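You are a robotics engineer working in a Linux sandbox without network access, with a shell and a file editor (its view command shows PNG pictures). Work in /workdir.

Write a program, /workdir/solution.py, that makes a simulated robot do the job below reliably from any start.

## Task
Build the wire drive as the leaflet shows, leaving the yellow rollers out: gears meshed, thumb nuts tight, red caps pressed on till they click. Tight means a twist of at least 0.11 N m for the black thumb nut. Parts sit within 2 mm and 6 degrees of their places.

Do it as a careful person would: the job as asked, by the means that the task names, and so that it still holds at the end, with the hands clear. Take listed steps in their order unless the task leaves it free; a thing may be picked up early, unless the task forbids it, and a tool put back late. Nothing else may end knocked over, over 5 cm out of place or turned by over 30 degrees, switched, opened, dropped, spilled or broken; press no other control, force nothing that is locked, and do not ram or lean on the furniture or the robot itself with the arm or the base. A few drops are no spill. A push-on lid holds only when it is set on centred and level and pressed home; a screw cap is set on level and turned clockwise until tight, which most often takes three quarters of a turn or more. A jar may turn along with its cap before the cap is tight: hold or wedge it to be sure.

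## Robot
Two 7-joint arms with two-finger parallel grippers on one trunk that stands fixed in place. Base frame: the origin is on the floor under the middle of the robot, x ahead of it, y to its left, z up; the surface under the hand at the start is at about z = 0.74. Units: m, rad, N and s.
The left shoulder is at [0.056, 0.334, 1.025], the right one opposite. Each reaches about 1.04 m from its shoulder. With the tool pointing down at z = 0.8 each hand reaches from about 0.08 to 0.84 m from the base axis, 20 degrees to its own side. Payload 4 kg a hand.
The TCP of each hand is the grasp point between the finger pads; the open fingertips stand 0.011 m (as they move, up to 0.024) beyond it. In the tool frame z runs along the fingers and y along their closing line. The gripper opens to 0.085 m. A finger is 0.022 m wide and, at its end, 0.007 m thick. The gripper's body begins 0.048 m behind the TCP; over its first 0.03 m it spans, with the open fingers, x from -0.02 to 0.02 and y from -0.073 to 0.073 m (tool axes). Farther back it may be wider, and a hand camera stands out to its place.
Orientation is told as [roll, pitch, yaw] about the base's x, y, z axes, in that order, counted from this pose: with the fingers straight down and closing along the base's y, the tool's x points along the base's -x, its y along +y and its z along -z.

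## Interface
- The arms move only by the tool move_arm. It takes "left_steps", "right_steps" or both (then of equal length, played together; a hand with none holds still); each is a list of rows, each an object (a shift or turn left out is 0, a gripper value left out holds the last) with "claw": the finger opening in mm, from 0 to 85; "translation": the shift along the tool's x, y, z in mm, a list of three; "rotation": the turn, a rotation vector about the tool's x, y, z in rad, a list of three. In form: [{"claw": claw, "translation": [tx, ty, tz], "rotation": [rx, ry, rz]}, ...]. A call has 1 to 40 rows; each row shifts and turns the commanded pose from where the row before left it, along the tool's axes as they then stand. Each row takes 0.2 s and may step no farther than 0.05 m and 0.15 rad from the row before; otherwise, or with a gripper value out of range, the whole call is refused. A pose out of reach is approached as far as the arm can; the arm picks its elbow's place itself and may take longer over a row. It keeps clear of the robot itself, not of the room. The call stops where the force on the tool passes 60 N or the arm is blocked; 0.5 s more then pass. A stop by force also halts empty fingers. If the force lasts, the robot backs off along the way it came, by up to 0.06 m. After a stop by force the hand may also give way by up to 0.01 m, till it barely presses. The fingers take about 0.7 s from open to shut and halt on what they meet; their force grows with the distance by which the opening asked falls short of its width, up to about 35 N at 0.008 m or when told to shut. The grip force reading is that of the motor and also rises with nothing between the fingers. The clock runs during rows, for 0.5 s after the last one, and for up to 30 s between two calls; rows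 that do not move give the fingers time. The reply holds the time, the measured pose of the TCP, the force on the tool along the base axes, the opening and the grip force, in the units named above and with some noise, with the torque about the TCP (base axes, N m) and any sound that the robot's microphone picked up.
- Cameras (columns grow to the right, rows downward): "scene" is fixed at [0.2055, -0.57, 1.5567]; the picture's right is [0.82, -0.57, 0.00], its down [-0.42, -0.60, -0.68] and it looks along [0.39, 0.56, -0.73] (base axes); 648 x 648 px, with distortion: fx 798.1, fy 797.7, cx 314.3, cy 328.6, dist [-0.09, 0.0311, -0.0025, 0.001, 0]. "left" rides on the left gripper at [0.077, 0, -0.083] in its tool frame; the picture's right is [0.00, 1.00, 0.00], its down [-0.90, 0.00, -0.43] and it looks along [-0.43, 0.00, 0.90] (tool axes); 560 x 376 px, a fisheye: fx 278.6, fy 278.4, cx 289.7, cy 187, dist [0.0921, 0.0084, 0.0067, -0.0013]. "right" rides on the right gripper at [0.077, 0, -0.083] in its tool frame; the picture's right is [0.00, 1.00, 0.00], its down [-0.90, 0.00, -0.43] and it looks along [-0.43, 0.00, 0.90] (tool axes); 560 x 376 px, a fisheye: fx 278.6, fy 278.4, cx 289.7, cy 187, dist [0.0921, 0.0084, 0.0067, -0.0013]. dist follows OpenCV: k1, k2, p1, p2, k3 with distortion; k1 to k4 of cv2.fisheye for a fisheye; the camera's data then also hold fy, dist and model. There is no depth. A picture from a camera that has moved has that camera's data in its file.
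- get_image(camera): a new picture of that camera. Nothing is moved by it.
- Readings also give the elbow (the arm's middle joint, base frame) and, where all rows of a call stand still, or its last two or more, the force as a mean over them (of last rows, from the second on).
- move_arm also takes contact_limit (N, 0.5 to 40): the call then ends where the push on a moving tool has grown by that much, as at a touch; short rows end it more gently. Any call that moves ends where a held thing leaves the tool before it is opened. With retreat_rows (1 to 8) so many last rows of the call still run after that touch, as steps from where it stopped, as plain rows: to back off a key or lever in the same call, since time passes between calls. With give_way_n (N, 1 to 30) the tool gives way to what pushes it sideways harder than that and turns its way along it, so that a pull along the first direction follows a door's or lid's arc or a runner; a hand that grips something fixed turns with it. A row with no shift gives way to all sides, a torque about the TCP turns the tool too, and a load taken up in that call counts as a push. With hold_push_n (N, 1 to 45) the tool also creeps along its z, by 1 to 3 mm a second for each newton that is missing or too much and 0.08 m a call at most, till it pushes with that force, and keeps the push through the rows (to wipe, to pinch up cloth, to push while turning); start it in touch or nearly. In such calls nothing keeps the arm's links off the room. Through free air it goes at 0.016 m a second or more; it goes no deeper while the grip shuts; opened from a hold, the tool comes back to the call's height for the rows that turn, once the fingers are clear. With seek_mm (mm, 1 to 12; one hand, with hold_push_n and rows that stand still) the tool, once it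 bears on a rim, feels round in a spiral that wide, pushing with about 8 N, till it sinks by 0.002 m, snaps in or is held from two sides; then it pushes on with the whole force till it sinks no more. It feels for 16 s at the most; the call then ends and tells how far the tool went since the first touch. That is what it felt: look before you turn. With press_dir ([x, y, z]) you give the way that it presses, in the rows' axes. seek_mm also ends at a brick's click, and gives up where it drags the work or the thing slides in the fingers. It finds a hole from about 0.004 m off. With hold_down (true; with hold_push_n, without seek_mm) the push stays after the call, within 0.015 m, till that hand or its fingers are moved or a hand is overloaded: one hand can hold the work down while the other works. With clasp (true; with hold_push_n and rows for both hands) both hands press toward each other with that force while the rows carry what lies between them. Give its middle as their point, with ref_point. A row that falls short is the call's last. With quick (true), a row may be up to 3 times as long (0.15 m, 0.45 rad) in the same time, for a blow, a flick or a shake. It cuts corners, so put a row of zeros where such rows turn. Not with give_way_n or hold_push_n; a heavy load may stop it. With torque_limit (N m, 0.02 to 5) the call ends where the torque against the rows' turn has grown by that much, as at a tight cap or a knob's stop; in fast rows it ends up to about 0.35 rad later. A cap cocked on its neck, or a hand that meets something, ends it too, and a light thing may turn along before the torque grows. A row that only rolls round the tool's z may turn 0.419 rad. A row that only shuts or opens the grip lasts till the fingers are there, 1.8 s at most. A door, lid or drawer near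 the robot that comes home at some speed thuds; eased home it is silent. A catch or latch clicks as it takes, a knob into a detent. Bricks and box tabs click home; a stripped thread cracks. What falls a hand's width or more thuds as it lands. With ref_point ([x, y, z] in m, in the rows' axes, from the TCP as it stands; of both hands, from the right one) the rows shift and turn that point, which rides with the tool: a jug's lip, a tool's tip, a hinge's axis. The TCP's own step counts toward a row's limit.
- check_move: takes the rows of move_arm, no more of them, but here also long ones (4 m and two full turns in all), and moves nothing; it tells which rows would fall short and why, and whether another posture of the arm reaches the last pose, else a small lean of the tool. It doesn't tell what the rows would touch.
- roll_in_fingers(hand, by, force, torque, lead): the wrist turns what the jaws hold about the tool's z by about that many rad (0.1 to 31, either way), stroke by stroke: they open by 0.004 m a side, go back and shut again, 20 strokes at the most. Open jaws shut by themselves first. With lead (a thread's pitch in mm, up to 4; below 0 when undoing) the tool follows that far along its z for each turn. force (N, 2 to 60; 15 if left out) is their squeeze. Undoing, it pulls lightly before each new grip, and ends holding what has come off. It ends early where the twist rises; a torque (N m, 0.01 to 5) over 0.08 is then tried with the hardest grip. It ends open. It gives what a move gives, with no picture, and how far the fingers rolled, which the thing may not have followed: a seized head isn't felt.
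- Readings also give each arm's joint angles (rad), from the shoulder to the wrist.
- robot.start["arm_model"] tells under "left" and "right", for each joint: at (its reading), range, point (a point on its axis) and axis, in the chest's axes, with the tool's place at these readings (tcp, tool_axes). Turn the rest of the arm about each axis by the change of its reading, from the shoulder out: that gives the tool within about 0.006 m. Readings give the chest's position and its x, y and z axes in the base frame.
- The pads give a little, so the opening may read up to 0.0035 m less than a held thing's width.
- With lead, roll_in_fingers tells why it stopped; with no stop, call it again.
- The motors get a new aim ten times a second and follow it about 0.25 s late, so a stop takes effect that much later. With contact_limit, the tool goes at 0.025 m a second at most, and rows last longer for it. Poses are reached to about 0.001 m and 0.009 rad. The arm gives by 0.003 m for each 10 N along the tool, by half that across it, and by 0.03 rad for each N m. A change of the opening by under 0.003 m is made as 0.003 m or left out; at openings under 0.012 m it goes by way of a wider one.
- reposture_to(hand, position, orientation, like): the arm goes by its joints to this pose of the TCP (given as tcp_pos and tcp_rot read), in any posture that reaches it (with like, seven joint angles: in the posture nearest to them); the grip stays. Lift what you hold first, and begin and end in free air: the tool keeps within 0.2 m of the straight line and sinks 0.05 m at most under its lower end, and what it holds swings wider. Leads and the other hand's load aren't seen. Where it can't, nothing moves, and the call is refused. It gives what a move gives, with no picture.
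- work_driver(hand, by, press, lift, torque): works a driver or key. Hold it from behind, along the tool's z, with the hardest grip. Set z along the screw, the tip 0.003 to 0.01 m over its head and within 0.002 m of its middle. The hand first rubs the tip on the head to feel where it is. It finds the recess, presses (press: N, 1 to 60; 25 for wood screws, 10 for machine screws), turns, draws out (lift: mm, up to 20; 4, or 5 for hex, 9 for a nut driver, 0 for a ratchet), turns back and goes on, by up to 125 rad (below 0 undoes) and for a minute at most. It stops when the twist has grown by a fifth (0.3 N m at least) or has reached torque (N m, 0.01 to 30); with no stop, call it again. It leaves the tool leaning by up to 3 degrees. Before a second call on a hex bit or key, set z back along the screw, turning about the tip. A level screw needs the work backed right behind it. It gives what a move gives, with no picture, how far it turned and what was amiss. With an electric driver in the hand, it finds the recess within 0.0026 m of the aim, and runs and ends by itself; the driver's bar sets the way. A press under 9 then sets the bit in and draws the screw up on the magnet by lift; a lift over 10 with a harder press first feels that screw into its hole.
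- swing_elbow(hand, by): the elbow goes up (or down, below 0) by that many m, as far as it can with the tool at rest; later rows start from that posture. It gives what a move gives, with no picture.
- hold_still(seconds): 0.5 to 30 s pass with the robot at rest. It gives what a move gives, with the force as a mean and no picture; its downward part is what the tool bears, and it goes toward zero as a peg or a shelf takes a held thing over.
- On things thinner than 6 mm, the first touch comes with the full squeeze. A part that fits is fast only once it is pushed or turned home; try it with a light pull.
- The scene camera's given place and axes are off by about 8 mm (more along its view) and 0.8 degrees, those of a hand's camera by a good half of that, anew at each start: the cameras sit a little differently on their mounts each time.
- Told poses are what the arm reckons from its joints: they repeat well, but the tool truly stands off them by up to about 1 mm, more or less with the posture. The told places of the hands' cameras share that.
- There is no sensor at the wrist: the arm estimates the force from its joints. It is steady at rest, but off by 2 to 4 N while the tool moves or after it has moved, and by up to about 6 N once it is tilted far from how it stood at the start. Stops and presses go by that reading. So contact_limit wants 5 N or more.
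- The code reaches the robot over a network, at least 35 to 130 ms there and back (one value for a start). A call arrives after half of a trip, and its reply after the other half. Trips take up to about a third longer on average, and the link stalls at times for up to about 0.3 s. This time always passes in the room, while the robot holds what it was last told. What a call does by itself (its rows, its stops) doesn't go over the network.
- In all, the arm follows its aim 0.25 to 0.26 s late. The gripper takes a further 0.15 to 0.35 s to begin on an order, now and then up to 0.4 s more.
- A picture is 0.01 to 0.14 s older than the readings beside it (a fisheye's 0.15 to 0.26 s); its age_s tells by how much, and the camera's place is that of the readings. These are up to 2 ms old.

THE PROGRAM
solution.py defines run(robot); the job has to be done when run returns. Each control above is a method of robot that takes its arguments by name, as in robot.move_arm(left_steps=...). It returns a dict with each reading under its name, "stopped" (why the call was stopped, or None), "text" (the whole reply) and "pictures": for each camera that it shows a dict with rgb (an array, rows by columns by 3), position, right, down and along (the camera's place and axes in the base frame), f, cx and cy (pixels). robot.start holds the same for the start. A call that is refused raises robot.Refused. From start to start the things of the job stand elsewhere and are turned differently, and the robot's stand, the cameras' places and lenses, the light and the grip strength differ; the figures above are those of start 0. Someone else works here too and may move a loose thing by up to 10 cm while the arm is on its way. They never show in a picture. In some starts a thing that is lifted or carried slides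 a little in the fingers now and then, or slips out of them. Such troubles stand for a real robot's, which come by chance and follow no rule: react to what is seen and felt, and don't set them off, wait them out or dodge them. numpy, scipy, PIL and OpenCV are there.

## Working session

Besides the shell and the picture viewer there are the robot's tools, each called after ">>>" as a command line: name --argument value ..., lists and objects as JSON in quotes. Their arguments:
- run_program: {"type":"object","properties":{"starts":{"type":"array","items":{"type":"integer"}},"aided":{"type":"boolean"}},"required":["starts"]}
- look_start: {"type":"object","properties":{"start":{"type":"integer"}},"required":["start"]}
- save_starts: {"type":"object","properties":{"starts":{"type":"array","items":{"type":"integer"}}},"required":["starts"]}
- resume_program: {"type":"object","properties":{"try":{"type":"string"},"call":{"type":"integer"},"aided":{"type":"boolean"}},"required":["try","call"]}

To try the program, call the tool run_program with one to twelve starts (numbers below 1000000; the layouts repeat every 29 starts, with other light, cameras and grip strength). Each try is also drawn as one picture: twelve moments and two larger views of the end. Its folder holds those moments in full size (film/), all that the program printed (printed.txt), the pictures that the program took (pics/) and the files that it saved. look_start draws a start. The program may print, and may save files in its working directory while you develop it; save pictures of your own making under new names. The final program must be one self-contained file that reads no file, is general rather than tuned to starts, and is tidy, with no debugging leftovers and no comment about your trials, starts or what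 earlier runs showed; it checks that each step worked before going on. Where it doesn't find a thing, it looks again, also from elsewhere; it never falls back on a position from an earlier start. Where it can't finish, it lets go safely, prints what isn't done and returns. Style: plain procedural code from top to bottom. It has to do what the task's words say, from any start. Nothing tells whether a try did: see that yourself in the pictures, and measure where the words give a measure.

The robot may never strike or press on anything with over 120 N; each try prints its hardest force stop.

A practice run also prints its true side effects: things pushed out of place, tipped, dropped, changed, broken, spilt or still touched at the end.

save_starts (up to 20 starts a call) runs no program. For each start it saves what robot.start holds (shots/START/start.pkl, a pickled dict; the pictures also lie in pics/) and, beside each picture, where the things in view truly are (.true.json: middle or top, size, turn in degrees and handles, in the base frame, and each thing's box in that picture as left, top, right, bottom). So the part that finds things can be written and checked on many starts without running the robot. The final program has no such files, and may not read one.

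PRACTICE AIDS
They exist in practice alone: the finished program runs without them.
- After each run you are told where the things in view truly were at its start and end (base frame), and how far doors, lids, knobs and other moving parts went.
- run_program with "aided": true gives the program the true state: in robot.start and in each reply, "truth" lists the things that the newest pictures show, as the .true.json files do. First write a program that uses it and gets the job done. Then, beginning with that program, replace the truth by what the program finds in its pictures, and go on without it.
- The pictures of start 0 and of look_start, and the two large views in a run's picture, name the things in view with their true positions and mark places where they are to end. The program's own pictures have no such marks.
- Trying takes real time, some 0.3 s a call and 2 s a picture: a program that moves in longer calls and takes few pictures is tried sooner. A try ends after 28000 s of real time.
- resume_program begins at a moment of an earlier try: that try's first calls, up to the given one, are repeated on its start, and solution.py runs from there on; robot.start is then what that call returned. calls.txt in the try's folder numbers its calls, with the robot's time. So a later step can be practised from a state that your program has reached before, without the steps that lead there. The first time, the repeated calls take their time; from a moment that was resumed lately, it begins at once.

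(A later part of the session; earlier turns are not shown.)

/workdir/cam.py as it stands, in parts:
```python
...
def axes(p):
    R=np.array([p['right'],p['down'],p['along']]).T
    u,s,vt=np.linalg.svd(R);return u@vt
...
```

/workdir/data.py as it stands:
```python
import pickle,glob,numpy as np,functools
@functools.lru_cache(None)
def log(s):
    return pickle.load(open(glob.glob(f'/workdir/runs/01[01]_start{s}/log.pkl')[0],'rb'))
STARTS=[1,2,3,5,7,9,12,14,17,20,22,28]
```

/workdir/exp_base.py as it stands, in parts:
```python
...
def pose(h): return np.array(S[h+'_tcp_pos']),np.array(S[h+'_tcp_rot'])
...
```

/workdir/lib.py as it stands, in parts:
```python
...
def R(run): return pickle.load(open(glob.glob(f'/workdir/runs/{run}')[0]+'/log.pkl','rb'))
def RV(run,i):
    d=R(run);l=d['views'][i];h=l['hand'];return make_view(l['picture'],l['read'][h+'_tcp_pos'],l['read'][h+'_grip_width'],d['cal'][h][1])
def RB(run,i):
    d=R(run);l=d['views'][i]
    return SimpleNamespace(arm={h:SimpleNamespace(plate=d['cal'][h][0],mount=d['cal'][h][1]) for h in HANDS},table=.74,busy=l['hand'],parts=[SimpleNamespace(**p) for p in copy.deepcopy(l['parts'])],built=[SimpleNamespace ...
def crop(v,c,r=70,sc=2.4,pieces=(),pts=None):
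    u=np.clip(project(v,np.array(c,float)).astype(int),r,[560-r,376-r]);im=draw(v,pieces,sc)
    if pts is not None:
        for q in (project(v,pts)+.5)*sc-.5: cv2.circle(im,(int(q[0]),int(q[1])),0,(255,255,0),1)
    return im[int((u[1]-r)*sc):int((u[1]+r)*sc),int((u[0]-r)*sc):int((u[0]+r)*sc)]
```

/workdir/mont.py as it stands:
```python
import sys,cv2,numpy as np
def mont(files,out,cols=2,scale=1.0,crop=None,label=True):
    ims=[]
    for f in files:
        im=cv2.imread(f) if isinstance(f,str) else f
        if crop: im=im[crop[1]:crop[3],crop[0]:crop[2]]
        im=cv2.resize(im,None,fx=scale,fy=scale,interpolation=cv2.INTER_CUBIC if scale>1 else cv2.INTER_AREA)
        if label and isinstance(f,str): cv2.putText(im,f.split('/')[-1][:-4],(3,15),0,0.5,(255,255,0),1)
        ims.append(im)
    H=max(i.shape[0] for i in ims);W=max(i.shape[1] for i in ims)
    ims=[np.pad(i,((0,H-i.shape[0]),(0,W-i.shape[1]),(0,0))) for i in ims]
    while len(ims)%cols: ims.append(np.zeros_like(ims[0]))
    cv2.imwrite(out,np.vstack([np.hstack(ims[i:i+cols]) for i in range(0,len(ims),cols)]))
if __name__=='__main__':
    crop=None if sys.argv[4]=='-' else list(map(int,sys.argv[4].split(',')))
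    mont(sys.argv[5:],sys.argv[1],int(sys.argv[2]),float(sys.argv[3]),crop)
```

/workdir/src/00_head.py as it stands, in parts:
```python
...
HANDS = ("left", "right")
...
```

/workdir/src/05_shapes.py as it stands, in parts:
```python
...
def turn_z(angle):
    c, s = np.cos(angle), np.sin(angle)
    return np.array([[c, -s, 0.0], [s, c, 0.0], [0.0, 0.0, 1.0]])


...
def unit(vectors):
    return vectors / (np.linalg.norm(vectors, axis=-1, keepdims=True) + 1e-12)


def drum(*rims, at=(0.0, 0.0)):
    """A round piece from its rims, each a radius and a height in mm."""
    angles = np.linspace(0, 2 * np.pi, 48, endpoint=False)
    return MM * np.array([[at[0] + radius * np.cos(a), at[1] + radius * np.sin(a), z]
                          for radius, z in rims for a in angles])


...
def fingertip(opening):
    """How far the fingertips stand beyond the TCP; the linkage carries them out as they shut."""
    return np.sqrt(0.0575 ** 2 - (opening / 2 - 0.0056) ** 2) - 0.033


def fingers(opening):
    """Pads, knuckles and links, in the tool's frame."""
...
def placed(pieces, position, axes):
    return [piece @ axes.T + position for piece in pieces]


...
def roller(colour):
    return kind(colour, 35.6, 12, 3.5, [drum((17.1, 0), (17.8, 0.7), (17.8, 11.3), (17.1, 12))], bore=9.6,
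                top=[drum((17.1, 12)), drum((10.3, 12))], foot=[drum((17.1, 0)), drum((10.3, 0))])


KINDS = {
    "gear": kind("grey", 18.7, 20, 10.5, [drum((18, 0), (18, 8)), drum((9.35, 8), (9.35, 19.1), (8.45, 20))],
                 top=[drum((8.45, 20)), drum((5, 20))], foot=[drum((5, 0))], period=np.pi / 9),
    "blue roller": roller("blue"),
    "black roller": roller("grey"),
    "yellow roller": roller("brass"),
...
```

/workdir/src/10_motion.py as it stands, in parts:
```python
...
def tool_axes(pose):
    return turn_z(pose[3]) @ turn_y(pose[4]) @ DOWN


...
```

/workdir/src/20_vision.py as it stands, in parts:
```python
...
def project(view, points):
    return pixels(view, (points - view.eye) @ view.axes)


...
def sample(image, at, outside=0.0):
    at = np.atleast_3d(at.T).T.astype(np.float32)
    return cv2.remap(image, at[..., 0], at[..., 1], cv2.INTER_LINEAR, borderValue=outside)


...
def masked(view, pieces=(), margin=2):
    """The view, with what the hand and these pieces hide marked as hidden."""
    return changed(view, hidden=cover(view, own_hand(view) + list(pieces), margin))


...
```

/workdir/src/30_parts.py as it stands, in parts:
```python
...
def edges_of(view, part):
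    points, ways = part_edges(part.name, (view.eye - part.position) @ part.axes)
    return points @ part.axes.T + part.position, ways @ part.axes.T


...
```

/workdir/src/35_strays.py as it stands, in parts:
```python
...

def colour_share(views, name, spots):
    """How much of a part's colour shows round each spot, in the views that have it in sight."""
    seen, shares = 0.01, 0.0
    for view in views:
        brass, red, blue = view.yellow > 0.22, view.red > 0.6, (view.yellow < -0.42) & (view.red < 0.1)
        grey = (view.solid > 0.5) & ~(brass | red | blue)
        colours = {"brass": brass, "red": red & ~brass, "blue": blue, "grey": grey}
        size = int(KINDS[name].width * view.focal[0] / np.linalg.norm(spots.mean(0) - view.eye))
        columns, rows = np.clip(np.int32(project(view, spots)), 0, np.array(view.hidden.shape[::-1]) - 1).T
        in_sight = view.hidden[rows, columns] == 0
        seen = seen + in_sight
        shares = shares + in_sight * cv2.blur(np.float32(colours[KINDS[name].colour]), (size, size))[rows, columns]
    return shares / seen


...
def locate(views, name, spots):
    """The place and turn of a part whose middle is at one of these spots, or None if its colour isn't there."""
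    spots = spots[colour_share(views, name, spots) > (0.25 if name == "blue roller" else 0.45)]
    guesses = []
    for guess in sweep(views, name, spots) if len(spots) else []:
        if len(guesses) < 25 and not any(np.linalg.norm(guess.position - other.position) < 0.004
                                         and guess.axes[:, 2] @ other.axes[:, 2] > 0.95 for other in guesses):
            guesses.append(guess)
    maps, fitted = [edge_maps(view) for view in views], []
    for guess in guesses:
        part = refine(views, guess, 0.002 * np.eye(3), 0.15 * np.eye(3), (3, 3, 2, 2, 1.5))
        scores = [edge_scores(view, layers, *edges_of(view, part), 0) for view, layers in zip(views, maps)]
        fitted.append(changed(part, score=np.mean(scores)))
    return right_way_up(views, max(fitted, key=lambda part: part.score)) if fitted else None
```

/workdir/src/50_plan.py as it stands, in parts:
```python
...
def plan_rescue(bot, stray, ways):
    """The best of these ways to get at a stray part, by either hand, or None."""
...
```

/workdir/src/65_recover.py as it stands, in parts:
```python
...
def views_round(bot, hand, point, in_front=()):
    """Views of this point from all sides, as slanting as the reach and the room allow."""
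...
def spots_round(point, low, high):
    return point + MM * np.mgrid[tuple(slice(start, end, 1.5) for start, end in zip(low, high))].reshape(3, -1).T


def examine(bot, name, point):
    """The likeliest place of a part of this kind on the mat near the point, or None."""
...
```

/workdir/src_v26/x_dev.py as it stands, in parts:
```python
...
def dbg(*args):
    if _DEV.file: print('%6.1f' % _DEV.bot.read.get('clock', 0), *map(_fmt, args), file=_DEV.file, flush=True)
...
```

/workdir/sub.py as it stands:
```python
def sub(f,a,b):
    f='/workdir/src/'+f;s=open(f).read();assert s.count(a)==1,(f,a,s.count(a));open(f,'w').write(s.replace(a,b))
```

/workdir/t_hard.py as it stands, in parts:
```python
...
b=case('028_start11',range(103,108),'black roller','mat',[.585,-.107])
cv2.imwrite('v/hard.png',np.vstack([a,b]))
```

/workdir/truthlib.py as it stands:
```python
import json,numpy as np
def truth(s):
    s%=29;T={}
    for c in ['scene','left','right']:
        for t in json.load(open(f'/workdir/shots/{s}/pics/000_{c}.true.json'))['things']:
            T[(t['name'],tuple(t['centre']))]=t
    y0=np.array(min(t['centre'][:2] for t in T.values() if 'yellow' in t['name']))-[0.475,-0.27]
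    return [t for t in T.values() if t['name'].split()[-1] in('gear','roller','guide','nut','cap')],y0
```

```bash
cd /workdir && cp -r src src_v27 && cat lib.py && ls runs | tail -20 && grep -n "FORCED\|FOUND" runs/033_start1*/dbg.txt | cut -c1-170 | head -120
```

```text
import glob,time,pickle,sys,functools,copy
for f in sorted(glob.glob('/workdir/src/[0-9]*.py')): exec(compile(open(f).read(),f,'exec'))
from data import *
from mont import mont
from truthlib import truth
np.set_printoptions(precision=2,suppress=True,linewidth=170)
MOUNT0=np.r_[CAMERA_IN_TOOL@CAMERA_AXES,0,0,0]
def V(l,mount=MOUNT0): return make_view(l[2],l[1][l[0]+'_tcp_pos'],l[1][l[0]+'_grip_width'],mount)
def draw(v,pieces,sc=1,im=None,col=(0,255,255)):
    if im is None: im=cv2.resize(v.rgb[:,:,::-1].astype(np.uint8),None,fx=sc,fy=sc,interpolation=cv2.INTER_CUBIC)
    for p in pieces: cv2.polylines(im,[np.round(((project(v,contour(p,v.eye,.001)[0])+.5)*sc-.5)*16).astype(np.int32)],True,col,1,cv2.LINE_AA,4)
    return im
import os
if os.path.exists('/workdir/cal.pkl'): CAL=pickle.load(open('/workdir/cal.pkl','rb'))
def W(s,i):
    l=log(s)[i];return V(l,CAL[s,l[0]][1])
NAME={'drive gear':'gear','grooved blue roller':'blue roller','plain black roller':'black roller','grooved yellow roller':'yellow roller','brass wire guide':'guide','black thumb nut':'thumb nut','red axle cap':'cap'}
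def HID(s,i,v):
    p=CAL[s,log(s)[i][0]][0]
    return cover(v,own_hand(v)+placed([PLATE]+UNDER_PLATE+ON_PLATE,p[:3],turn_z(p[3])),2)
def dbg(*a): print(*a)
@functools.lru_cache(4)
def R(run): return pickle.load(open(glob.glob(f'/workdir/runs/{run}')[0]+'/log.pkl','rb'))
def RV(run,i):
    d=R(run);l=d['views'][i];h=l['hand'];return make_view(l['picture'],l['read'][h+'_tcp_pos'],l['read'][h+'_grip_width'],d['cal'][h][1])
def RB(run,i):
    d=R(run);l=d['views'][i]
    return SimpleNamespace(arm={h:SimpleNamespace(plate=d['cal'][h][0],mount=d['cal'][h][1]) for h in HANDS},table=.74,busy=l['hand'],parts=[SimpleNamespace(**p) for p in copy.deepcopy(l['parts'])],built=[SimpleNamespace(**p) for p in l['built']],bare=d['bare'].copy(),held=l['held'] and SimpleNamespace(**l['held']),read=l['read'])
def crop(v,c,r=70,sc=2.4,pieces=(),pts=None):
    u=np.clip(project(v,np.array(c,float)).astype(int),r,[560-r,376-r]);im=draw(v,pieces,sc)
    if pts is not None:
        for q in (project(v,pts)+.5)*sc-.5: cv2.circle(im,(int(q[0]),int(q[1])),0,(255,255,0),1)
    return im[int((u[1]-r)*sc):int((u[1]+r)*sc),int((u[0]-r)*sc):int((u[0]+r)*sc)]
029_start19
030_start11
031_start87
031_start88
031_start89
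031_start90
031_start92
031_start93
032_start101
032_start104
032_start107
032_start94
032_start96
032_start99
033_start109
033_start113
033_start114
033_start115
033_start116
033_start118
runs/033_start109/dbg.txt:58: 142.1 FORCED ('gear', -18, -30, 0, 0) 80.334
runs/033_start109/dbg.txt:68: 165.6 FOUND gear at [-18  30  -2] tilt 180 (true 0, off 11.9)
runs/033_start109/dbg.txt:129: 411.2 FOUND gear at [128 188 -36] tilt 1 (true 0, off 0.7)
runs/033_start109/dbg.txt:182: 582.4 FOUND gear at [-18 -30  -2] tilt 180 (true 0, off 11.9)
runs/033_start109/dbg.txt:360:1208.6 FOUND gear at [-17 -29  -2] tilt 175 (true 0, off 12.5)
runs/033_start109/dbg.txt:376:1253.0 FOUND gear at [-18 -30  -2] tilt 180 (true 0, off 12.0)
runs/033_start109/dbg.txt:389:1319.1 FOUND gear at [-18 -30  -2] tilt 180 (true 0, off 11.9)
runs/033_start109/dbg.txt:407:1399.6 FOUND gear at [-143    5  -36] tilt 0 (true 0, off 0.3)
runs/033_start109/dbg.txt:414:1424.2 FORCED ('gear', 18, -30, 0, 0) 70.427
runs/033_start109/dbg.txt:423:1444.5 FOUND gear at [-12  -7  16] tilt 116 (true 116, off 0.7)
runs/033_start109/dbg.txt:441:1517.7 FOUND gear at [-120   12  -36] tilt 0 (true 0, off 0.8)
runs/033_start109/dbg.txt:479:1614.7 FOUND blue roller at [141 -80 -40] tilt 0 (true 0, off 0.7)
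runs/033_start109/dbg.txt:497:1665.0 FOUND blue roller at [-120   -4  -39] tilt 1 (true 0, off 0.5)
runs/033_start109/dbg.txt:504:1690.3 FORCED ('blue roller', -18, -30, 8, 8) 31.710
runs/033_start109/dbg.txt:519:1736.8 FOUND blue roller at [-194  -77  -40] tilt 1
runs/033_start109/dbg.txt:538:1787.0 FOUND blue roller at [-19 -30  11] tilt 19 (true 162, off 0.4)
runs/033_start109/dbg.txt:552:1841.2 FOUND blue roller at [-19 -35   6] tilt 0 (true 180, off 0.9)
runs/033_start109/dbg.txt:569:1905.2 FOUND blue roller at [-120   20  -39] tilt 1
runs/033_start109/dbg.txt:588:1955.5 FOUND blue roller at [-18 -29  12] tilt 20 (true 160, off 0.5)
runs/033_start109/dbg.txt:602:2005.4 FOUND blue roller at [-20 -33   6] tilt 1
runs/033_start109/dbg.txt:619:2067.0 FOUND blue roller at [-121   -4  -40] tilt 1
runs/033_start109/dbg.txt:638:2116.2 FOUND blue roller at [-19 -29  10] tilt 15 (true 166, off 0.2)
runs/033_start109/dbg.txt:655:2176.6 FOUND blue roller at [-121   -3  -39] tilt 1 (true 180, off 0.5)
runs/033_start109/dbg.txt:674:2226.6 FOUND blue roller at [-17 -31  10] tilt 14 (true 166, off 0.7)
runs/033_start109/dbg.txt:691:2288.8 FOUND blue roller at [-120   -4  -39] tilt 1 (true 180, off 0.5)
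runs/033_start109/dbg.txt:710:2338.5 FOUND blue roller at [-18 -31  12] tilt 18 (true 162, off 0.9)
runs/033_start109/dbg.txt:724:2389.0 FOUND blue roller at [-17 -33  10] tilt 13 (true 166, off 0.2)
runs/033_start109/dbg.txt:741:2445.9 FOUND blue roller at [-116   86  -40] tilt 2
runs/033_start109/dbg.txt:760:2496.2 FOUND blue roller at [-18 -30  10] tilt 14 (true 166, off 0.8)
runs/033_start109/dbg.txt:777:2559.7 FOUND blue roller at [-121   -4  -40] tilt 2 (true 180, off 0.7)
runs/033_start109/dbg.txt:796:2609.6 FOUND blue roller at [-20 -33   6] tilt 0
runs/033_start109/dbg.txt:813:2673.9 FOUND blue roller at [-121   -4  -40] tilt 1 (true 180, off 0.7)
runs/033_start113/dbg.txt:48:  99.3 FORCED ('gear', -18, 30, 0, 0) 16.264
runs/033_start113/dbg.txt:57: 119.3 FOUND gear at [-18  29  10] tilt 0 (true 0, off 0.4)
runs/033_start113/dbg.txt:98: 249.9 FOUND gear at [-118   -4  -36] tilt 0 (true 0, off 0.3)
runs/033_start113/dbg.txt:115: 290.2 FOUND gear at [-121    3  -35] tilt 0 (true 0, off 0.8)
runs/033_start113/dbg.txt:166: 443.2 FORCED ('black roller', 18, -30, 8, 8) 73.657
runs/033_start113/dbg.txt:174: 462.3 FOUND black roller at [ 33 -55  11] tilt 17 (true 17, off 0.6)
runs/033_start113/dbg.txt:191: 534.2 FOUND black roller at [-118   -3  -40] tilt 3 (true 0, off 0.4)
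runs/033_start113/dbg.txt:209: 587.1 FORCED ('guide', 0, 0, 8, 8) 89.216
runs/033_start113/dbg.txt:226: 637.1 FOUND guide at [-184   -8  -39] tilt 91 (true 90, off 0.8)
runs/033_start113/dbg.txt:244: 690.9 FOUND guide at [-119   -1  -32] tilt 0 (true 0, off 0.4)
runs/033_start113/dbg.txt:262: 742.6 FORCED ('thumb nut', -18, 30, 20.8, 26.5) 89.102
runs/033_start113/dbg.txt:272: 761.6 FOUND thumb nut at [134 165 -32] tilt 180 (true 180, off 1.6)
runs/033_start113/dbg.txt:290: 821.1 FOUND thumb nut at [-121   20  -33] tilt 89 (true 90, off 0.7)
runs/033_start113/dbg.txt:308: 873.9 FOUND thumb nut at [-119   31  -32] tilt 2 (true 0, off 0.6)
runs/033_start113/dbg.txt:332:1117.9 FORCED ('thumb nut', -18, -30, 20.8, 26.5) 50.368
runs/033_start113/dbg.txt:342:1136.5 FOUND thumb nut at [ 63 -74 -33] tilt 178 (true 180, off 0.3)
runs/033_start113/dbg.txt:359:1232.6 FOUND thumb nut at [-117   13  -33] tilt 88 (true 90, off 1.0)
runs/033_start113/dbg.txt:377:1284.7 FOUND thumb nut at [-134   -5  -32] tilt 1 (true 0, off 0.6)
runs/033_start113/dbg.txt:401:1527.5 FORCED ('cap', 18, 30, 20.8, 21.8) 98.853
runs/033_start113/dbg.txt:410:1547.0 FOUND cap at [22 -1 14] tilt 125 (true 123, off 0.8)
runs/033_start113/dbg.txt:423:1590.8 FOUND cap at [32  0 12] tilt 83 (true 83, off 1.3)
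runs/033_start113/dbg.txt:441:1667.1 FOUND cap at [-118   -2  -34] tilt 83 (true 83, off 1.1)
runs/033_start113/dbg.txt:459:1724.0 FOUND cap at [-114   26  -39] tilt 3 (true 0, off 1.1)
runs/033_start113/dbg.txt:496:1827.6 FOUND cap at [-118   -3  -39] tilt 2 (true 0, off 0.8)
runs/033_start113/dbg.txt:503:1854.8 FORCED ('cap', 18, -30, 20.8, 21.8) 98.546
runs/033_start113/dbg.txt:659:2371.4 FOUND cap at [16 28 35] tilt 40 (true 0, off 8.7)
runs/033_start114/dbg.txt:92: 234.1 FORCED ('blue roller', -18, 30, 8, 8) 92.797
runs/033_start114/dbg.txt:101: 253.8 FOUND blue roller at [-35  99 -39] tilt 2 (true 180, off 0.6)
runs/033_start114/dbg.txt:139: 375.6 FORCED ('black roller', 18, 30, 8, 8) 87.798
runs/033_start114/dbg.txt:161: 440.7 FOUND black roller at [-37  -3  20] tilt 23 (true 23, off 0.2)
runs/033_start114/dbg.txt:178: 501.6 FOUND black roller at [-140    1  -40] tilt 3 (true 0, off 1.1)
runs/033_start114/dbg.txt:207: 593.9 FORCED ('guide', 0, 0, 8, 8) 81.577
runs/033_start114/dbg.txt:217: 615.7 FOUND guide at [181 144 -40] tilt 90 (true 90, off 0.8)
runs/033_start114/dbg.txt:235: 670.9 FOUND guide at [-142    0  -32] tilt 179 (true 180, off 0.2)
runs/033_start114/dbg.txt:253: 722.9 FOUND guide at [-143   42  -35] tilt 90 (true 90, off 0.5)
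runs/033_start114/dbg.txt:271: 776.0 FOUND guide at [-142   50  -31] tilt 1 (true 0, off 0.9)
runs/033_start114/dbg.txt:306:1044.7 FORCED ('thumb nut', -18, -30, 20.8, 26.5) 19.895
runs/033_start114/dbg.txt:323:1088.5 FOUND thumb nut at [  2 -23  32] tilt 89 (true 90, off 0.9)
runs/033_start114/dbg.txt:341:1147.0 FOUND thumb nut at [-141    1  -34] tilt 91 (true 90, off 0.3)
runs/033_start114/dbg.txt:359:1200.7 FOUND thumb nut at [-136  -58  -33] tilt 2 (true 0, off 0.8)
runs/033_start114/dbg.txt:383:1440.1 FORCED ('cap', 18, 30, 20.8, 21.8) 19.776
runs/033_start114/dbg.txt:393:1463.8 FOUND cap at [  23 -188  -40] tilt 178 (true 180, off 0.5)
runs/033_start114/dbg.txt:411:1520.0 FOUND cap at [-142    1  -34] tilt 82 (true 83, off 1.0)
runs/033_start114/dbg.txt:429:1573.6 FOUND cap at [-142  -53  -40] tilt 2 (true 0, off 0.7)
runs/033_start115/dbg.txt:47: 103.4 FORCED ('gear', -18, 30, 0, 0) 73.597
runs/033_start115/dbg.txt:57: 126.3 FOUND gear at [-141  -55  -35] tilt 0 (true 0, off 0.6)
runs/033_start115/dbg.txt:111: 234.6 FORCED ('gear', 18, 30, 0, 0) 12.866
runs/033_start115/dbg.txt:121: 256.8 FOUND gear at [168 203 -35] tilt 1 (true 0, off 1.0)
runs/033_start115/dbg.txt:140: 314.9 FOUND gear at [-121    0  -35] tilt 0 (true 0, off 0.4)
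runs/033_start115/dbg.txt:170: 400.9 FOUND gear at [-121    0  -35] tilt 0 (true 0, off 1.2)
runs/033_start115/dbg.txt:188: 459.0 FORCED ('blue roller', -18, 30, 8, 8) 116.476
runs/033_start116/dbg.txt:61: 137.7 FORCED ('gear', -18, -30, 0, 0) 98.722
runs/033_start116/dbg.txt:110: 294.1 FOUND gear at [-51  41  10] tilt 0 (true 0, off 1.4)
runs/033_start116/dbg.txt:128: 360.5 FOUND gear at [-141    2  -36] tilt 0 (true 0, off 0.8)
runs/033_start116/dbg.txt:146: 427.4 FORCED ('gear', 18, 30, 0, 0) 116.136
runs/033_start116/dbg.txt:156: 446.0 FOUND gear at [155  -1 -33] tilt 132 (true 132, off 0.2)
runs/033_start116/dbg.txt:174: 498.4 FOUND gear at [-155  -27  -36] tilt 0 (true 0, off 0.7)
runs/033_start116/dbg.txt:215: 616.6 FORCED ('blue roller', -18, -30, 8, 8) 13.521
runs/033_start116/dbg.txt:223: 635.3 FOUND blue roller at [-19 -29  22] tilt 19 (true 19, off 1.0)
runs/033_start116/dbg.txt:240: 686.8 FOUND blue roller at [-141    1  -39] tilt 1 (true 0, off 0.8)
runs/033_start116/dbg.txt:280: 798.6 FORCED ('guide', 0, 0, 8, 8) 27.170
runs/033_start116/dbg.txt:289: 820.1 FOUND guide at [-20   2  15] tilt 76 (true 77, off 0.9)
runs/033_start116/dbg.txt:304: 871.6 FOUND guide at [-19   2  15] tilt 76 (true 77, off 0.9)
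runs/033_start116/dbg.txt:319: 933.4 FOUND guide at [-18   2  14] tilt 78 (true 76, off 0.5)
runs/033_start116/dbg.txt:486:1494.3 FOUND guide at [-19   1  18] tilt 69 (true 76, off 3.1)
runs/033_start116/dbg.txt:501:1543.8 FOUND guide at [-18   1  15] tilt 76 (true 76, off 0.7)
runs/033_start116/dbg.txt:516:1609.4 FOUND guide at [-18   1  14] tilt 76 (true 76, off 0.8)
runs/033_start116/dbg.txt:530:1691.9 FOUND guide at [-29   4  17] tilt 89 (true 89, off 1.1)
runs/033_start116/dbg.txt:545:1739.5 FOUND guide at [-25   4  16] tilt 78 (true 77, off 0.7)
runs/033_start116/dbg.txt:560:1789.3 FOUND guide at [-20   2  15] tilt 79 (true 77, off 1.1)
runs/033_start116/dbg.txt:574:1858.9 FOUND guide at [-20   3  15] tilt 78 (true 77, off 0.2)
runs/033_start116/dbg.txt:589:1912.5 FOUND guide at [-18  -2  15] tilt 103 (true 76, off 1.0)
runs/033_start116/dbg.txt:604:1965.7 FOUND guide at [-18   1  15] tilt 74 (true 76, off 1.1)
runs/033_start116/dbg.txt:617:2026.7 FOUND guide at [-31   5  17] tilt 87 (true 87, off 1.2)
runs/033_start116/dbg.txt:632:2083.0 FOUND guide at [-27   4  17] tilt 78 (true 77, off 1.0)
runs/033_start116/dbg.txt:647:2141.2 FOUND guide at [-25   3  16] tilt 77 (true 77, off 1.1)
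runs/033_start116/dbg.txt:660:2191.7 FOUND guide at [-33  -1  17] tilt 91 (true 90, off 1.1)
runs/033_start116/dbg.txt:675:2248.3 FOUND guide at [-31   0  17] tilt 90 (true 90, off 1.1)
runs/033_start116/dbg.txt:690:2297.1 FOUND guide at [-29  -1  17] tilt 77 (true 77, off 0.2)
runs/033_start116/dbg.txt:703:2348.4 FOUND guide at [-27  -1  17] tilt 77 (true 77, off 1.2)
runs/033_start116/dbg.txt:868:2903.7 FOUND guide at [-21   2  20] tilt 110 (true 76, off 5.0)
runs/033_start116/dbg.txt:883:2939.4 FOUND guide at [-18   1  15] tilt 103 (true 76, off 0.8)
runs/033_start116/dbg.txt:897:2992.2 FOUND guide at [-23  -2  17] tilt 77 (true 76, off 0.5)
runs/033_start116/dbg.txt:912:3049.8 FOUND guide at [-18   0  15] tilt 74 (true 76, off 1.4)
runs/033_start116/dbg.txt:927:3098.8 FOUND guide at [-18   1  15] tilt 76 (true 76, off 1.0)
runs/033_start116/dbg.txt:940:3151.6 FOUND guide at [-32  -3  17] tilt 90 (true 90, off 0.4)
runs/033_start116/dbg.txt:955:3210.2 FOUND guide at [-26  -3  17] tilt 78 (true 77, off 0.4)
runs/033_start116/dbg.txt:970:3269.7 FOUND guide at [-21  -1  15] tilt 77 (true 77, off 0.4)
```

```bash
cd /workdir && sed -n 280,335p runs/033_start116/dbg.txt | cut -c1-220
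```

```text
 798.6 FORCED ('guide', 0, 0, 8, 8) 27.170
 803.5    view 120 call 405 ['look_down_at', 'look_from'] [0.545, 0.724, -0.131, 1.218, 0.093, 1.203, 0.901]
 808.7    view 121 call 407 ['views_round', 'look_from'] [0.559, 0.501, -0.265, 1.866, 0.82, 0.452, 2.021]
 811.6    view 122 call 409 ['views_round', 'look_from'] [0.922, 0.777, -0.009, 1.29, 0.543, 1.196, 1.211]
 814.4    view 123 call 411 ['views_round', 'look_from'] [0.799, 1.152, 0.113, 0.485, 0.157, 1.939, 0.565]
 817.2    view 124 call 413 ['views_round', 'look_from'] [0.546, 1.133, 0.108, 0.524, -0.262, 1.958, -0.344]
 820.1    view 125 call 415 ['views_round', 'look_from'] [0.447, 0.853, 0.22, 1.141, -0.642, 1.407, -1.025]
 820.1 holes 0.046 0.314
 820.1 examine plate guide 5 (array([-19.581,   2.142,  15.486]), np.float64(76.31274322399267), np.float64(0.7088274044795784), np.float32(0.32496518))
 820.1 FOUND guide at [-20   2  15] tilt 76 (true 77, off 0.9)
 820.1 RESCUE left [ 0.506 -0.007  0.83   1.405  0.2  ] entry 0.000 end 0.200 width 0.028 free 6.000 cost 14.389
 845.5    view 126 call 418 ['take_stray', 'hover'] [0.344, 0.731, -0.34, 1.45, 0.049, 0.904, 1.115]
 845.5 hover [ 0.195  0.045 -0.309] 0.724
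 849.8 down err [-0.077  0.866  0.013]
 851.1 bad width 0.020
 852.5 held 0.041
 855.0    view 127 call 425 ['look_down_at', 'look_from'] [0.51, 0.696, -0.223, 1.286, 0.159, 1.175, 0.993]
 860.2    view 128 call 427 ['views_round', 'look_from'] [0.518, 0.511, -0.33, 1.861, 0.881, 0.485, 1.967]
 863.1    view 129 call 429 ['views_round', 'look_from'] [0.88, 0.782, -0.087, 1.283, 0.592, 1.22, 1.183]
 865.9    view 130 call 431 ['views_round', 'look_from'] [0.784, 1.152, 0.049, 0.482, 0.209, 1.944, 0.548]
 868.7    view 131 call 433 ['views_round', 'look_from'] [0.534, 1.136, 0.045, 0.522, -0.211, 1.957, -0.365]
 871.6    view 132 call 435 ['views_round', 'look_from'] [0.415, 0.845, 0.148, 1.15, -0.592, 1.374, -1.051]
 871.6 holes 0.056 0.330
 871.6 examine plate guide 5 (array([-18.973,   2.223,  15.165]), np.float64(75.61564197170324), np.float64(0.7022397891963109), np.float32(0.30410492))
 871.6 FOUND guide at [-19   2  15] tilt 76 (true 77, off 0.9)
 871.6 RESCUE right [ 0.506 -0.008  0.83  -1.692  0.2  ] entry 0.000 end 0.200 width 0.028 free 5.656 cost 14.994
 907.3    view 133 call 440 ['take_stray', 'hover'] [0.297, 0.698, -0.393, 1.531, 0.134, 0.826, 0.773]
 907.3 hover [-0.123  0.027 -0.43 ] 0.697
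 911.5 down err [-0.251 -0.058  0.214]
 912.7 bad width 0.020
 913.8 held 0.042
 916.9    view 134 call 447 ['look_down_at', 'look_from'] [0.428, 0.681, -0.321, 1.337, 0.218, 1.155, 0.677]
 922.0    view 135 call 449 ['views_round', 'look_from'] [0.379, 0.513, -0.482, 1.894, 0.998, 0.527, 1.869]
 924.9    view 136 call 451 ['views_round', 'look_from'] [0.775, 0.768, -0.239, 1.33, 0.698, 1.248, 1.094]
 927.7    view 137 call 453 ['views_round', 'look_from'] [0.733, 1.155, -0.082, 0.48, 0.318, 1.953, 0.513]
 930.5    view 138 call 455 ['views_round', 'look_from'] [0.475, 1.141, -0.082, 0.508, -0.113, 1.957, -0.401]
 933.4    view 139 call 457 ['views_round', 'look_from'] [0.305, 0.815, -0.005, 1.204, -0.492, 1.311, -1.093]
 933.4 holes 0.005 0.084
 933.4 examine plate guide 5 (array([-17.8  ,   1.806,  14.461]), np.float64(78.42500147411943), np.float64(0.6877470355731226), np.float32(0.2908541))
 933.4 FOUND guide at [-18   2  14] tilt 78 (true 76, off 0.5)
 933.4 DRAG right [ 0.496 -0.007  0.833 -0.423  0.   ] entry -0.020 free 5.993 cost -11.685
 963.7    view 140 call 460 ['draw_clear', 'hover'] [0.3, 0.845, -0.665, 1.473, 0.571, 1.021, 1.618]
 965.8    call 462 move_arm {stopped: stopped in row 8 (right hand): the force on the tool changed by as much as was asked; the commanded pose now lies on the row's line, as far along as the tool go, stopped in row 8 (ri
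 968.2 drag touch 0.227 [-0.3, 0.9, 0.9]
 970.9 dragged [-18.064   8.771  -0.873] [-0.8, -1.5, 1.0]
 973.4    view 141 call 466 ['look_down_at', 'look_from'] [0.255, 0.794, -0.696, 1.265, 0.499, 1.253, 1.717]
 976.2    view 142 call 468 ['views_round', 'look_from'] [0.281, 0.548, -0.632, 1.899, 1.121, 0.592, 1.77]
 979.0    view 143 call 470 ['views_round', 'look_from'] [0.702, 0.792, -0.386, 1.326, 0.794, 1.3, 1.031]
 981.8    view 144 call 472 ['views_round', 'look_from'] [0.705, 1.168, -0.213, 0.468, 0.424, 1.969, 0.482]
 984.6    view 145 call 474 ['views_round', 'look_from'] [0.447, 1.148, -0.215, 0.506, -0.012, 1.955, -0.436]
 987.6    view 146 call 476 ['views_round', 'look_from'] [0.225, 0.831, -0.175, 1.19, -0.367, 1.285, -1.176]
 987.6 holes 0.060 None
 987.6 examine plate guide 5 (array([-19.251,   1.115,  18.117]), np.float64(68.97103729367424), np.float64(0.4455882352941177), np.float32(0.23803301))
1004.0    view 147 call 478 ['look_everywhere', 'look_from'] [-0.447, 0.489, -1.14, 1.782, 0.475, 1.185, 2.347]
1006.3    view 148 call 480 ['look_everywhere', 'look_from'] [-0.311, 0.681, -0.925, 1.429, 0.745, 1.134, 2.285]
1008.6    view 149 call 482 ['look_everywhere', 'look_from'] [0.101, 0.841, -0.965, 1.126, 0.667, 1.473, 2.416]
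```

```bash
cd /workdir && cat > t_g.py <<'E'
from lib import *
run='033_start116'
ims=[]
bot=RB(run,125);hand=bot.busy;plate=bot.arm[hand].plate
views=[masked(RV(run,i)) for i in range(121,126)]
p=locate(views,'guide',spots_round(plate[:3]+turn_z(plate[3])@np.array([-.019,.002,.015]),(-8,-8,-8),(8,8,8)));p.seen_by=hand
print((p.position-plate[:3])@turn_z(plate[3])*1000, turn_z(plate[3]).T@p.axes)
for t in R(run)['views'][125]['truth']:
    if 'guide' in t['name']: print(t)
bot.failures=[]
g=plan_rescue(bot,p,stray_grasps)
print(g.hand,g.pose,g.width,g.free,g.cost,(g.pose[:3]+tool_axes(g.pose)[:,2]*fingertip(g.width)-g.part.position)@tool_axes(g.pose)*1000, tool_axes(g.pose).T@p.axes)
a=np.hstack([crop(v,p.position,60,2,pieces=placed(fingers(g.opening)[:2],g.pose[:3],tool_axes(g.pose)),pts=edges_of(v,p)[0]) for v in views])
b=np.hstack([crop(v,p.position,60,2) for v in views])
cv2.imwrite('v/hard.png',np.vstack([a,b]))
E
python3 t_g.py
```

```text
holes 0.04493818728980216 0.31511759757995605
[-19.58   2.14  15.48] [[-0.12  0.24 -0.96]
 [-0.99  0.04  0.13]
 [ 0.07  0.97  0.24]]
{'name': 'brass wire guide', 'centre': [0.505, -0.008, 0.801], 'size': [0.02, 0.012, 0.028], 'yaw': 83.0, 'tilt': 77, 'foot_top_z': [0.791, 0.811]}
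left [ 0.51 -0.01  0.83  1.41  0.2 ] 0.028 0.006 14.387438912824102 [ 5.  0. -5.] [[ 0.99  0.12  0.07]
 [-0.04 -0.23  0.97]
 [ 0.13 -0.97 -0.23]]
```

View /workdir/v/hard.png

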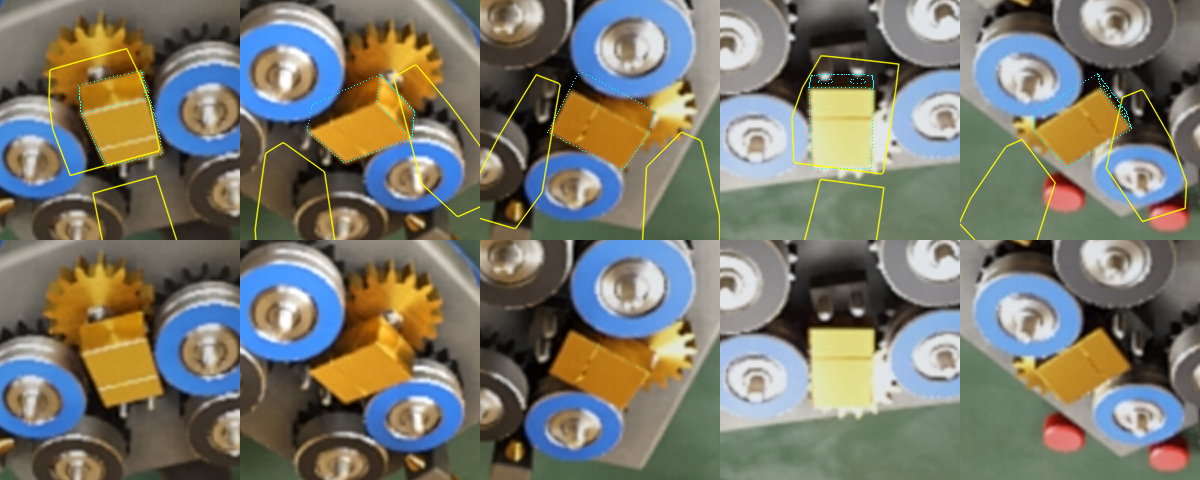

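```bash
cd /workdir && python3 - <<'E'
s=open('t_pl.py').read()
s=s.replace("from lib import *\n","from lib import *\nimport lib\n").replace("_dbg=dbg\ndef dbg(*a): pass\n","lib.dbg=lambda *a:None\n")
s=s.replace("    global views_round\n","").replace("    views_round=lambda","    lib.views_round=lambda")
s=s.replace("        global HANDS\n        H=HANDS;HANDS=(hand,)\n        p=examine(bot,name,pt);HANDS=H\n","        lib.HANDS=(hand,)\n        p=examine(bot,name,pt);lib.HANDS=HANDS\n")
s=s.replace("os.environ.get('J',3)","os.environ.get('J',2)")
open('t_pl.py','w').write(s)
E
OMP_NUM_THREADS=1 OPENBLAS_NUM_THREADS=1 timeout 570 python3 t_pl.py plate 033_start109 033_start113 033_start114 033_start115 033_start118 > pl1.txt 2>&1; cat pl1.txt
```

```text
43
033_start109 plate gear 26 old 1.30 new 0.52 off 70.5 at [-49. -33.  11.] tilt 121 22s
033_start109 plate gear 38 old 0.57 new 0.57 off 52.4 at [22. -3. 20.] tilt 138 26s
033_start109 plate gear 104 old 1.38 new 0.51 off 54.9 at [ 35. -22.  24.] tilt 55 22s
033_start109 plate gear 111 old 0.95 new 0.46 off 44.6 at [-58. -48.  21.] tilt 60 23s
033_start109 plate gear 228 old 1.32 new 0.53 off 31.9 at [-50. -33.  11.] tilt 121 23s
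033_start109 plate gear 235 old 1.32 new 0.48 off 57.2 at [ 50. -18.  17.] tilt 84 22s
033_start109 plate gear 250 old 1.11 new 0.48 off 56.8 at [ 50. -17.  16.] tilt 84 23s
033_start109 plate blue roller 287 old 0.84 new 0.67 off -1.0 at [-16.  23.  34.] tilt 76 4s
033_start109 plate blue roller 301 old 1.77 new 0.60 off 20.5 at [-17. -35.  31.] tilt 45 5s
033_start109 plate blue roller 308 old 1.56 new 0.54 off 22.0 at [-13. -31.  27.] tilt 65 5s
033_start109 plate blue roller 324 old 1.73 new 0.57 off 20.4 at [-23. -36.  31.] tilt 57 5s
033_start109 plate blue roller 331 old 1.56 new 0.54 off -1.0 at [-21. -39.  27.] tilt 66 4s
033_start109 plate blue roller 347 old 1.73 new 0.56 off 23.7 at [-15. -36.  33.] tilt 60 5s
033_start109 plate blue roller 363 old 1.76 new 0.56 off 20.4 at [-17. -34.  30.] tilt 45 4s
033_start109 plate blue roller 379 old 1.76 new 0.58 off 20.6 at [-16. -35.  31.] tilt 45 5s
033_start109 plate blue roller 386 old 1.82 new 0.59 off 18.8 at [-20. -38.  28.] tilt 63 4s
033_start109 plate blue roller 402 old 1.72 new 0.64 off 22.7 at [-12. -35.  32.] tilt 42 5s
033_start109 plate blue roller 418 old 1.59 new 0.46 off -1.0 at [-22. -38.  27.] tilt 49 4s
033_start113 plate gear 23 old 1.45 new 1.45 off 0.4 at [-18.  29.  10.] tilt 0 23s
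033_start113 plate black roller 65 old 1.37 new 1.37 off 1.3 at [ 32. -54.  12.] tilt 17 11s
033_start113 plate guide 83 old 0.74 new 0.71 off 156.7 at [-37.  -9.  16.] tilt 60 7s
033_start113 plate cap 156 old 1.29 new 1.29 off 0.8 at [22. -1. 14.] tilt 125 5s
033_start113 plate cap 163 old 1.44 new 1.44 off 1.3 at [32.  0. 12.] tilt 83 5s
033_start113 plate cap 197 old 0.78 new 0.70 off 11.9 at [18. 28. 39.] tilt 10 4s
033_start113 plate cap 314 old 0.70 new 0.71 off 12.0 at [18. 28. 39.] tilt 169 5s
033_start114 plate black roller 62 old 1.35 new 1.35 off 0.2 at [-37.  -3.  20.] tilt 23 11s
033_start114 plate thumb nut 123 old 1.17 new 1.17 off 0.9 at [  2. -23.  32.] tilt 89 11s
033_start115 plate blue roller 73 old 0.00 new None
033_start118 plate gear 25 old 1.49 new 1.49 off 0.7 at [-18.  30.  17.] tilt 3 23s
033_start118 plate gear 49 old 1.45 new 1.45 off 0.8 at [ 18. -27.  27.] tilt 16 24s
033_start118 plate black roller 94 old 1.45 new 1.45 off 0.4 at [ -6. -46.  27.] tilt 3 12s
033_start118 plate thumb nut 153 old 0.79 new 0.72 off 59.2 at [-19. -29.  26.] tilt 32 13s
033_start118 plate thumb nut 267 old 0.83 new 0.66 off 59.9 at [-20. -30.  28.] tilt 140 13s
033_start118 plate thumb nut 386 old 0.87 new 0.74 off 58.7 at [-19. -29.  27.] tilt 29 13s
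033_start118 plate thumb nut 548 old 0.86 new 0.74 off 58.7 at [-19. -29.  26.] tilt 31 12s
033_start118 plate thumb nut 622 old 0.83 new 0.66 off 61.4 at [ 15. -22.  27.] tilt 36 11s
033_start118 plate thumb nut 746 old 0.81 new 0.70 off 37.2 at [-12.  -7.  36.] tilt 132 11s
033_start118 plate thumb nut 860 old 0.85 new 0.76 off 58.8 at [-18. -29.  26.] tilt 32 11s
033_start118 plate thumb nut 979 old 0.84 new 0.67 off 62.8 at [ 16. -23.  28.] tilt 131 12s
033_start118 plate thumb nut 1108 old 0.88 new 0.69 off 35.3 at [16. 36. 26.] tilt 32 15s
033_start118 plate thumb nut 1217 old 0.90 new 0.64 off 52.3 at [-16. -22.  27.] tilt 141 11s
033_start118 plate thumb nut 1336 old 0.79 new 0.85 off 52.2 at [-19. -22.  27.] tilt 135 12s
033_start118 plate thumb nut 1454 old 0.76 new 0.77 off 59.1 at [-18. -29.  27.] tilt 32 11s
```

```bash
cd /workdir && cat > p29.py <<'E'
from sub import sub
sub('35_strays.py','''def has_room(room, part):
    """False if the part's core would lie inside something that is known to be there."""
    core = [(piece - piece.mean(0)) * [0.8, 0.8, 0.3] + piece.mean(0) for piece in KINDS[part.name].body]
    return gaps_to(room, np.vstack(placed(core, part.position, part.axes))[::3]).min() > -0.001
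''','''def overlap(room, part):
    """How deep the part, less a skin of 3 mm, would lie inside something that is known to be there."""
    core = [piece - 0.003 * (2 * (piece - piece.min(0)) / np.ptp(piece, axis=0) - 1) for piece in KINDS[part.name].body]
    return -gaps_to(room, np.vstack(placed(core, part.position, part.axes))).min()
''')
sub('35_strays.py','has_room(room, guess)','overlap(room, guess) < 0.003')
sub('35_strays.py','if has_room(room, part):','if overlap(room, part) < 0.001:')
E
python3 p29.py; cat > t_g.py <<'E'
from lib import *
run='033_start115'
bot=RB(run,77);hand=bot.busy;plate=bot.arm[hand].plate
views=[masked(RV(run,i)) for i in range(73,78)]
t=[t for t in R(run)['views'][77]['truth'] if 'blue' in t['name']];print(t)
c=min((np.array(x['centre']) for x in t),key=lambda c:np.linalg.norm(c-plate[:3]))
print('share',colour_share(views,'blue roller',c[None]), 'grey',colour_share(views,'black roller',c[None]))
b=np.hstack([crop(v,c,60,2) for v in views])
cv2.imwrite('v/hard.png',b)
E
python3 t_g.py
```

```text
[{'name': 'grooved blue roller', 'centre': [0.626, 0.01, 0.812], 'size': [0.036, 0.036, 0.012], 'yaw': 116.0, 'tilt': 90, 'foot_top_z': [0.788, 0.836]}, {'name': 'grooved blue roller', 'centre': [0.735, 0.098, 0.746], 'size': [0.036, 0.036, 0.012], 'yaw': -133.0, 'tilt': 0, 'foot_top_z': [0.74, 0.752]}]
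share [0.06] grey [0.8]
```

View /workdir/v/hard.png

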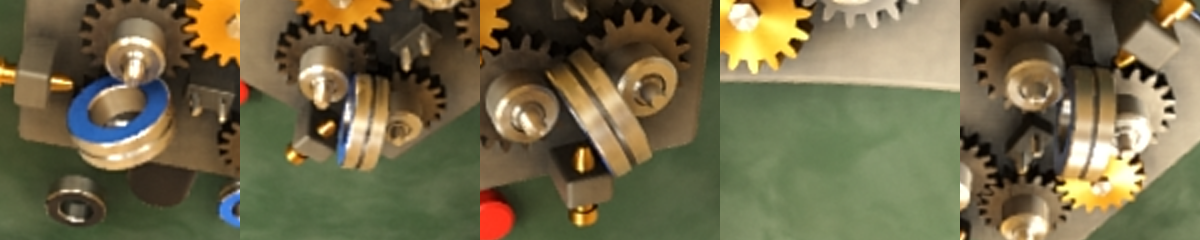

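```bash
cd /workdir && cat > p30.py <<'E'
from sub import sub
sub('35_strays.py','''def colour_share(views, name, spots):
    """How much of a part's colour shows round each spot, in the views that have it in sight."""
    seen, shares = 0.01, 0.0
    for view in views:
        brass, red, blue = view.yellow > 0.22, view.red > 0.6, (view.yellow < -0.42) & (view.red < 0.1)
        grey = (view.solid > 0.5) & ~(brass | red | blue)
        colours = {"brass": brass, "red": red & ~brass, "blue": blue, "grey": grey}
        size = int(KINDS[name].width * view.focal[0] / np.linalg.norm(spots.mean(0) - view.eye))
        columns, rows = np.clip(np.int32(project(view, spots)), 0, np.array(view.hidden.shape[::-1]) - 1).T
        in_sight = view.hidden[rows, columns] == 0
        seen = seen + in_sight
        shares = shares + in_sight * cv2.blur(np.float32(colours[KINDS[name].colour]), (size, size))[rows, columns]
    return shares / seen
''','''def colour_mask(view, *colours):
    brass, red, blue = view.yellow > 0.22, view.red > 0.6, (view.yellow < -0.42) & (view.red < 0.1)
    masks = {"brass": brass, "red": red & ~brass, "blue": blue, "grey": (view.solid > 0.5) & ~(brass | red | blue)}
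    return np.float32(np.any([masks[colour] for colour in colours], 0))


def colour_share(views, name, spots):
    """How much of a part's colours shows round each spot, in the views that have it in sight."""
    seen, shares, shape = 0.01, 0.0, KINDS[name]
    for view in views:
        mask = colour_mask(view, shape.colour, "grey" if shape.bore else shape.colour)
        size = int(shape.width * view.focal[0] / np.linalg.norm(spots.mean(0) - view.eye))
        columns, rows = np.clip(np.int32(project(view, spots)), 0, np.array(mask.shape[::-1]) - 1).T
        in_sight = view.hidden[rows, columns] == 0
        seen, shares = seen + in_sight, shares + in_sight * cv2.blur(mask, (size, size))[rows, columns]
    return shares / seen


def face_share(views, roller):
    """How much of its own colour shows on a roller's faces. The rims of all rollers are bare steel."""
    seen, share = 0.01, 0.0
    for view in views:
        slant = unit(view.eye - roller.position) @ roller.axes[:, 2]
        ring = project(view, drum((13.7, np.copysign(6, slant))) @ roller.axes.T + roller.position)
        weights = slant ** 2 * (sample(view.hidden, ring, 1) == 0)
        seen += weights.sum()
        share += (weights * sample(colour_mask(view, KINDS[roller.name].colour), ring)).sum()
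    return share / seen
''')
sub('35_strays.py','> (0.25 if name == "blue roller" else 0.45)]','> 0.45]')
sub('35_strays.py','if overlap(room, part) < 0.001:','if overlap(room, part) < 0.001 and ("roller" not in name or face_share(views, part) > 0.3):')
E
python3 p30.py; python3 - <<'E'
s=open('/workdir/t_pl.py').read()
s=s.replace("{time.time()-t:.0f}s'","{time.time()-t:.0f}s'+(f' face {face_share(lib.views_round(0,0,0),p):.2f}' if 'roller' in name else '')")
s=s.replace("if c[1] in sys.argv[1]]","if c[1] in sys.argv[1] and os.environ.get('N','') in c[2]][::int(os.environ.get('S',1))]")
open('/workdir/t_pl.py','w').write(s)
E
export OMP_NUM_THREADS=1 OPENBLAS_NUM_THREADS=1; N=roller timeout 570 python3 t_pl.py plate,mat 033_start113 033_start114 033_start115 033_start116 033_start118 > pl2.txt 2>&1; cat pl2.txt
```

```text
32
033_start113 plate black roller 65 old 1.37 new 1.37 off 1.3 at [ 32. -54.  12.] tilt 17 11s face 1.00
033_start113 mat black roller 72 old 1.29 new 1.29 off 0.4 at [-118.   -3.  -40.] tilt 3 2s face 1.00
033_start114 mat blue roller 35 old 1.51 new 1.51 off 0.6 at [-35.  99. -39.] tilt 2 2s face 0.88
033_start114 mat black roller 52 old 0.00 new None
033_start114 mat black roller 57 old 0.00 new None
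033_start114 plate black roller 62 old 1.35 new 1.35 off 0.2 at [-37.  -3.  20.] tilt 23 10s face 1.00
033_start114 mat black roller 69 old 1.28 new 1.27 off 1.1 at [-140.    1.  -40.] tilt 3 2s face 1.00
033_start115 plate blue roller 73 old 0.00 new 1.14 off 0.8 at [  1. -30.  26.] tilt 89 11s face 0.75
033_start115 mat blue roller 100 old 0.00 new None
033_start115 mat blue roller 105 old 0.00 new None
033_start115 mat blue roller 110 old 0.00 new None
033_start115 mat blue roller 115 old 0.00 new None
033_start115 mat blue roller 120 old 0.00 new None
033_start115 mat blue roller 125 old 0.00 new None
033_start115 mat blue roller 130 old 0.00 new None
033_start115 mat blue roller 135 old 0.00 new None
033_start115 mat blue roller 140 old 0.00 new None
033_start115 mat blue roller 145 old 0.00 new None
033_start115 mat blue roller 150 old 0.00 new None
033_start115 mat blue roller 155 old 0.00 new None
033_start115 mat blue roller 160 old 0.00 new None
033_start115 mat blue roller 165 old 0.00 new None
033_start115 mat blue roller 170 old 0.00 new None
033_start115 mat blue roller 175 old 0.00 new None
033_start115 mat blue roller 180 old 0.00 new None
033_start115 mat blue roller 185 old 0.00 new None
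033_start116 plate blue roller 97 old 1.64 new 1.64 off 1.0 at [-19. -29.  22.] tilt 19 11s face 0.93
033_start116 mat blue roller 104 old 1.68 new 1.68 off 0.8 at [-141.    1.  -39.] tilt 1 2s face 0.89
033_start118 mat blue roller 70 old 1.71 new 1.71 off 0.8 at [-119.   25.  -39.] tilt 1 2s face 1.00
033_start118 mat blue roller 80 old 1.62 new 1.72 off 0.9 at [-98.  31. -39.] tilt 1 2s face 1.00
033_start118 plate black roller 94 old 1.45 new 1.45 off 0.4 at [ -6. -46.  27.] tilt 3 12s face 1.00
033_start118 mat black roller 101 old 1.36 new 1.36 off 0.3 at [-118.   25.  -40.] tilt 5 1s face 1.00
```

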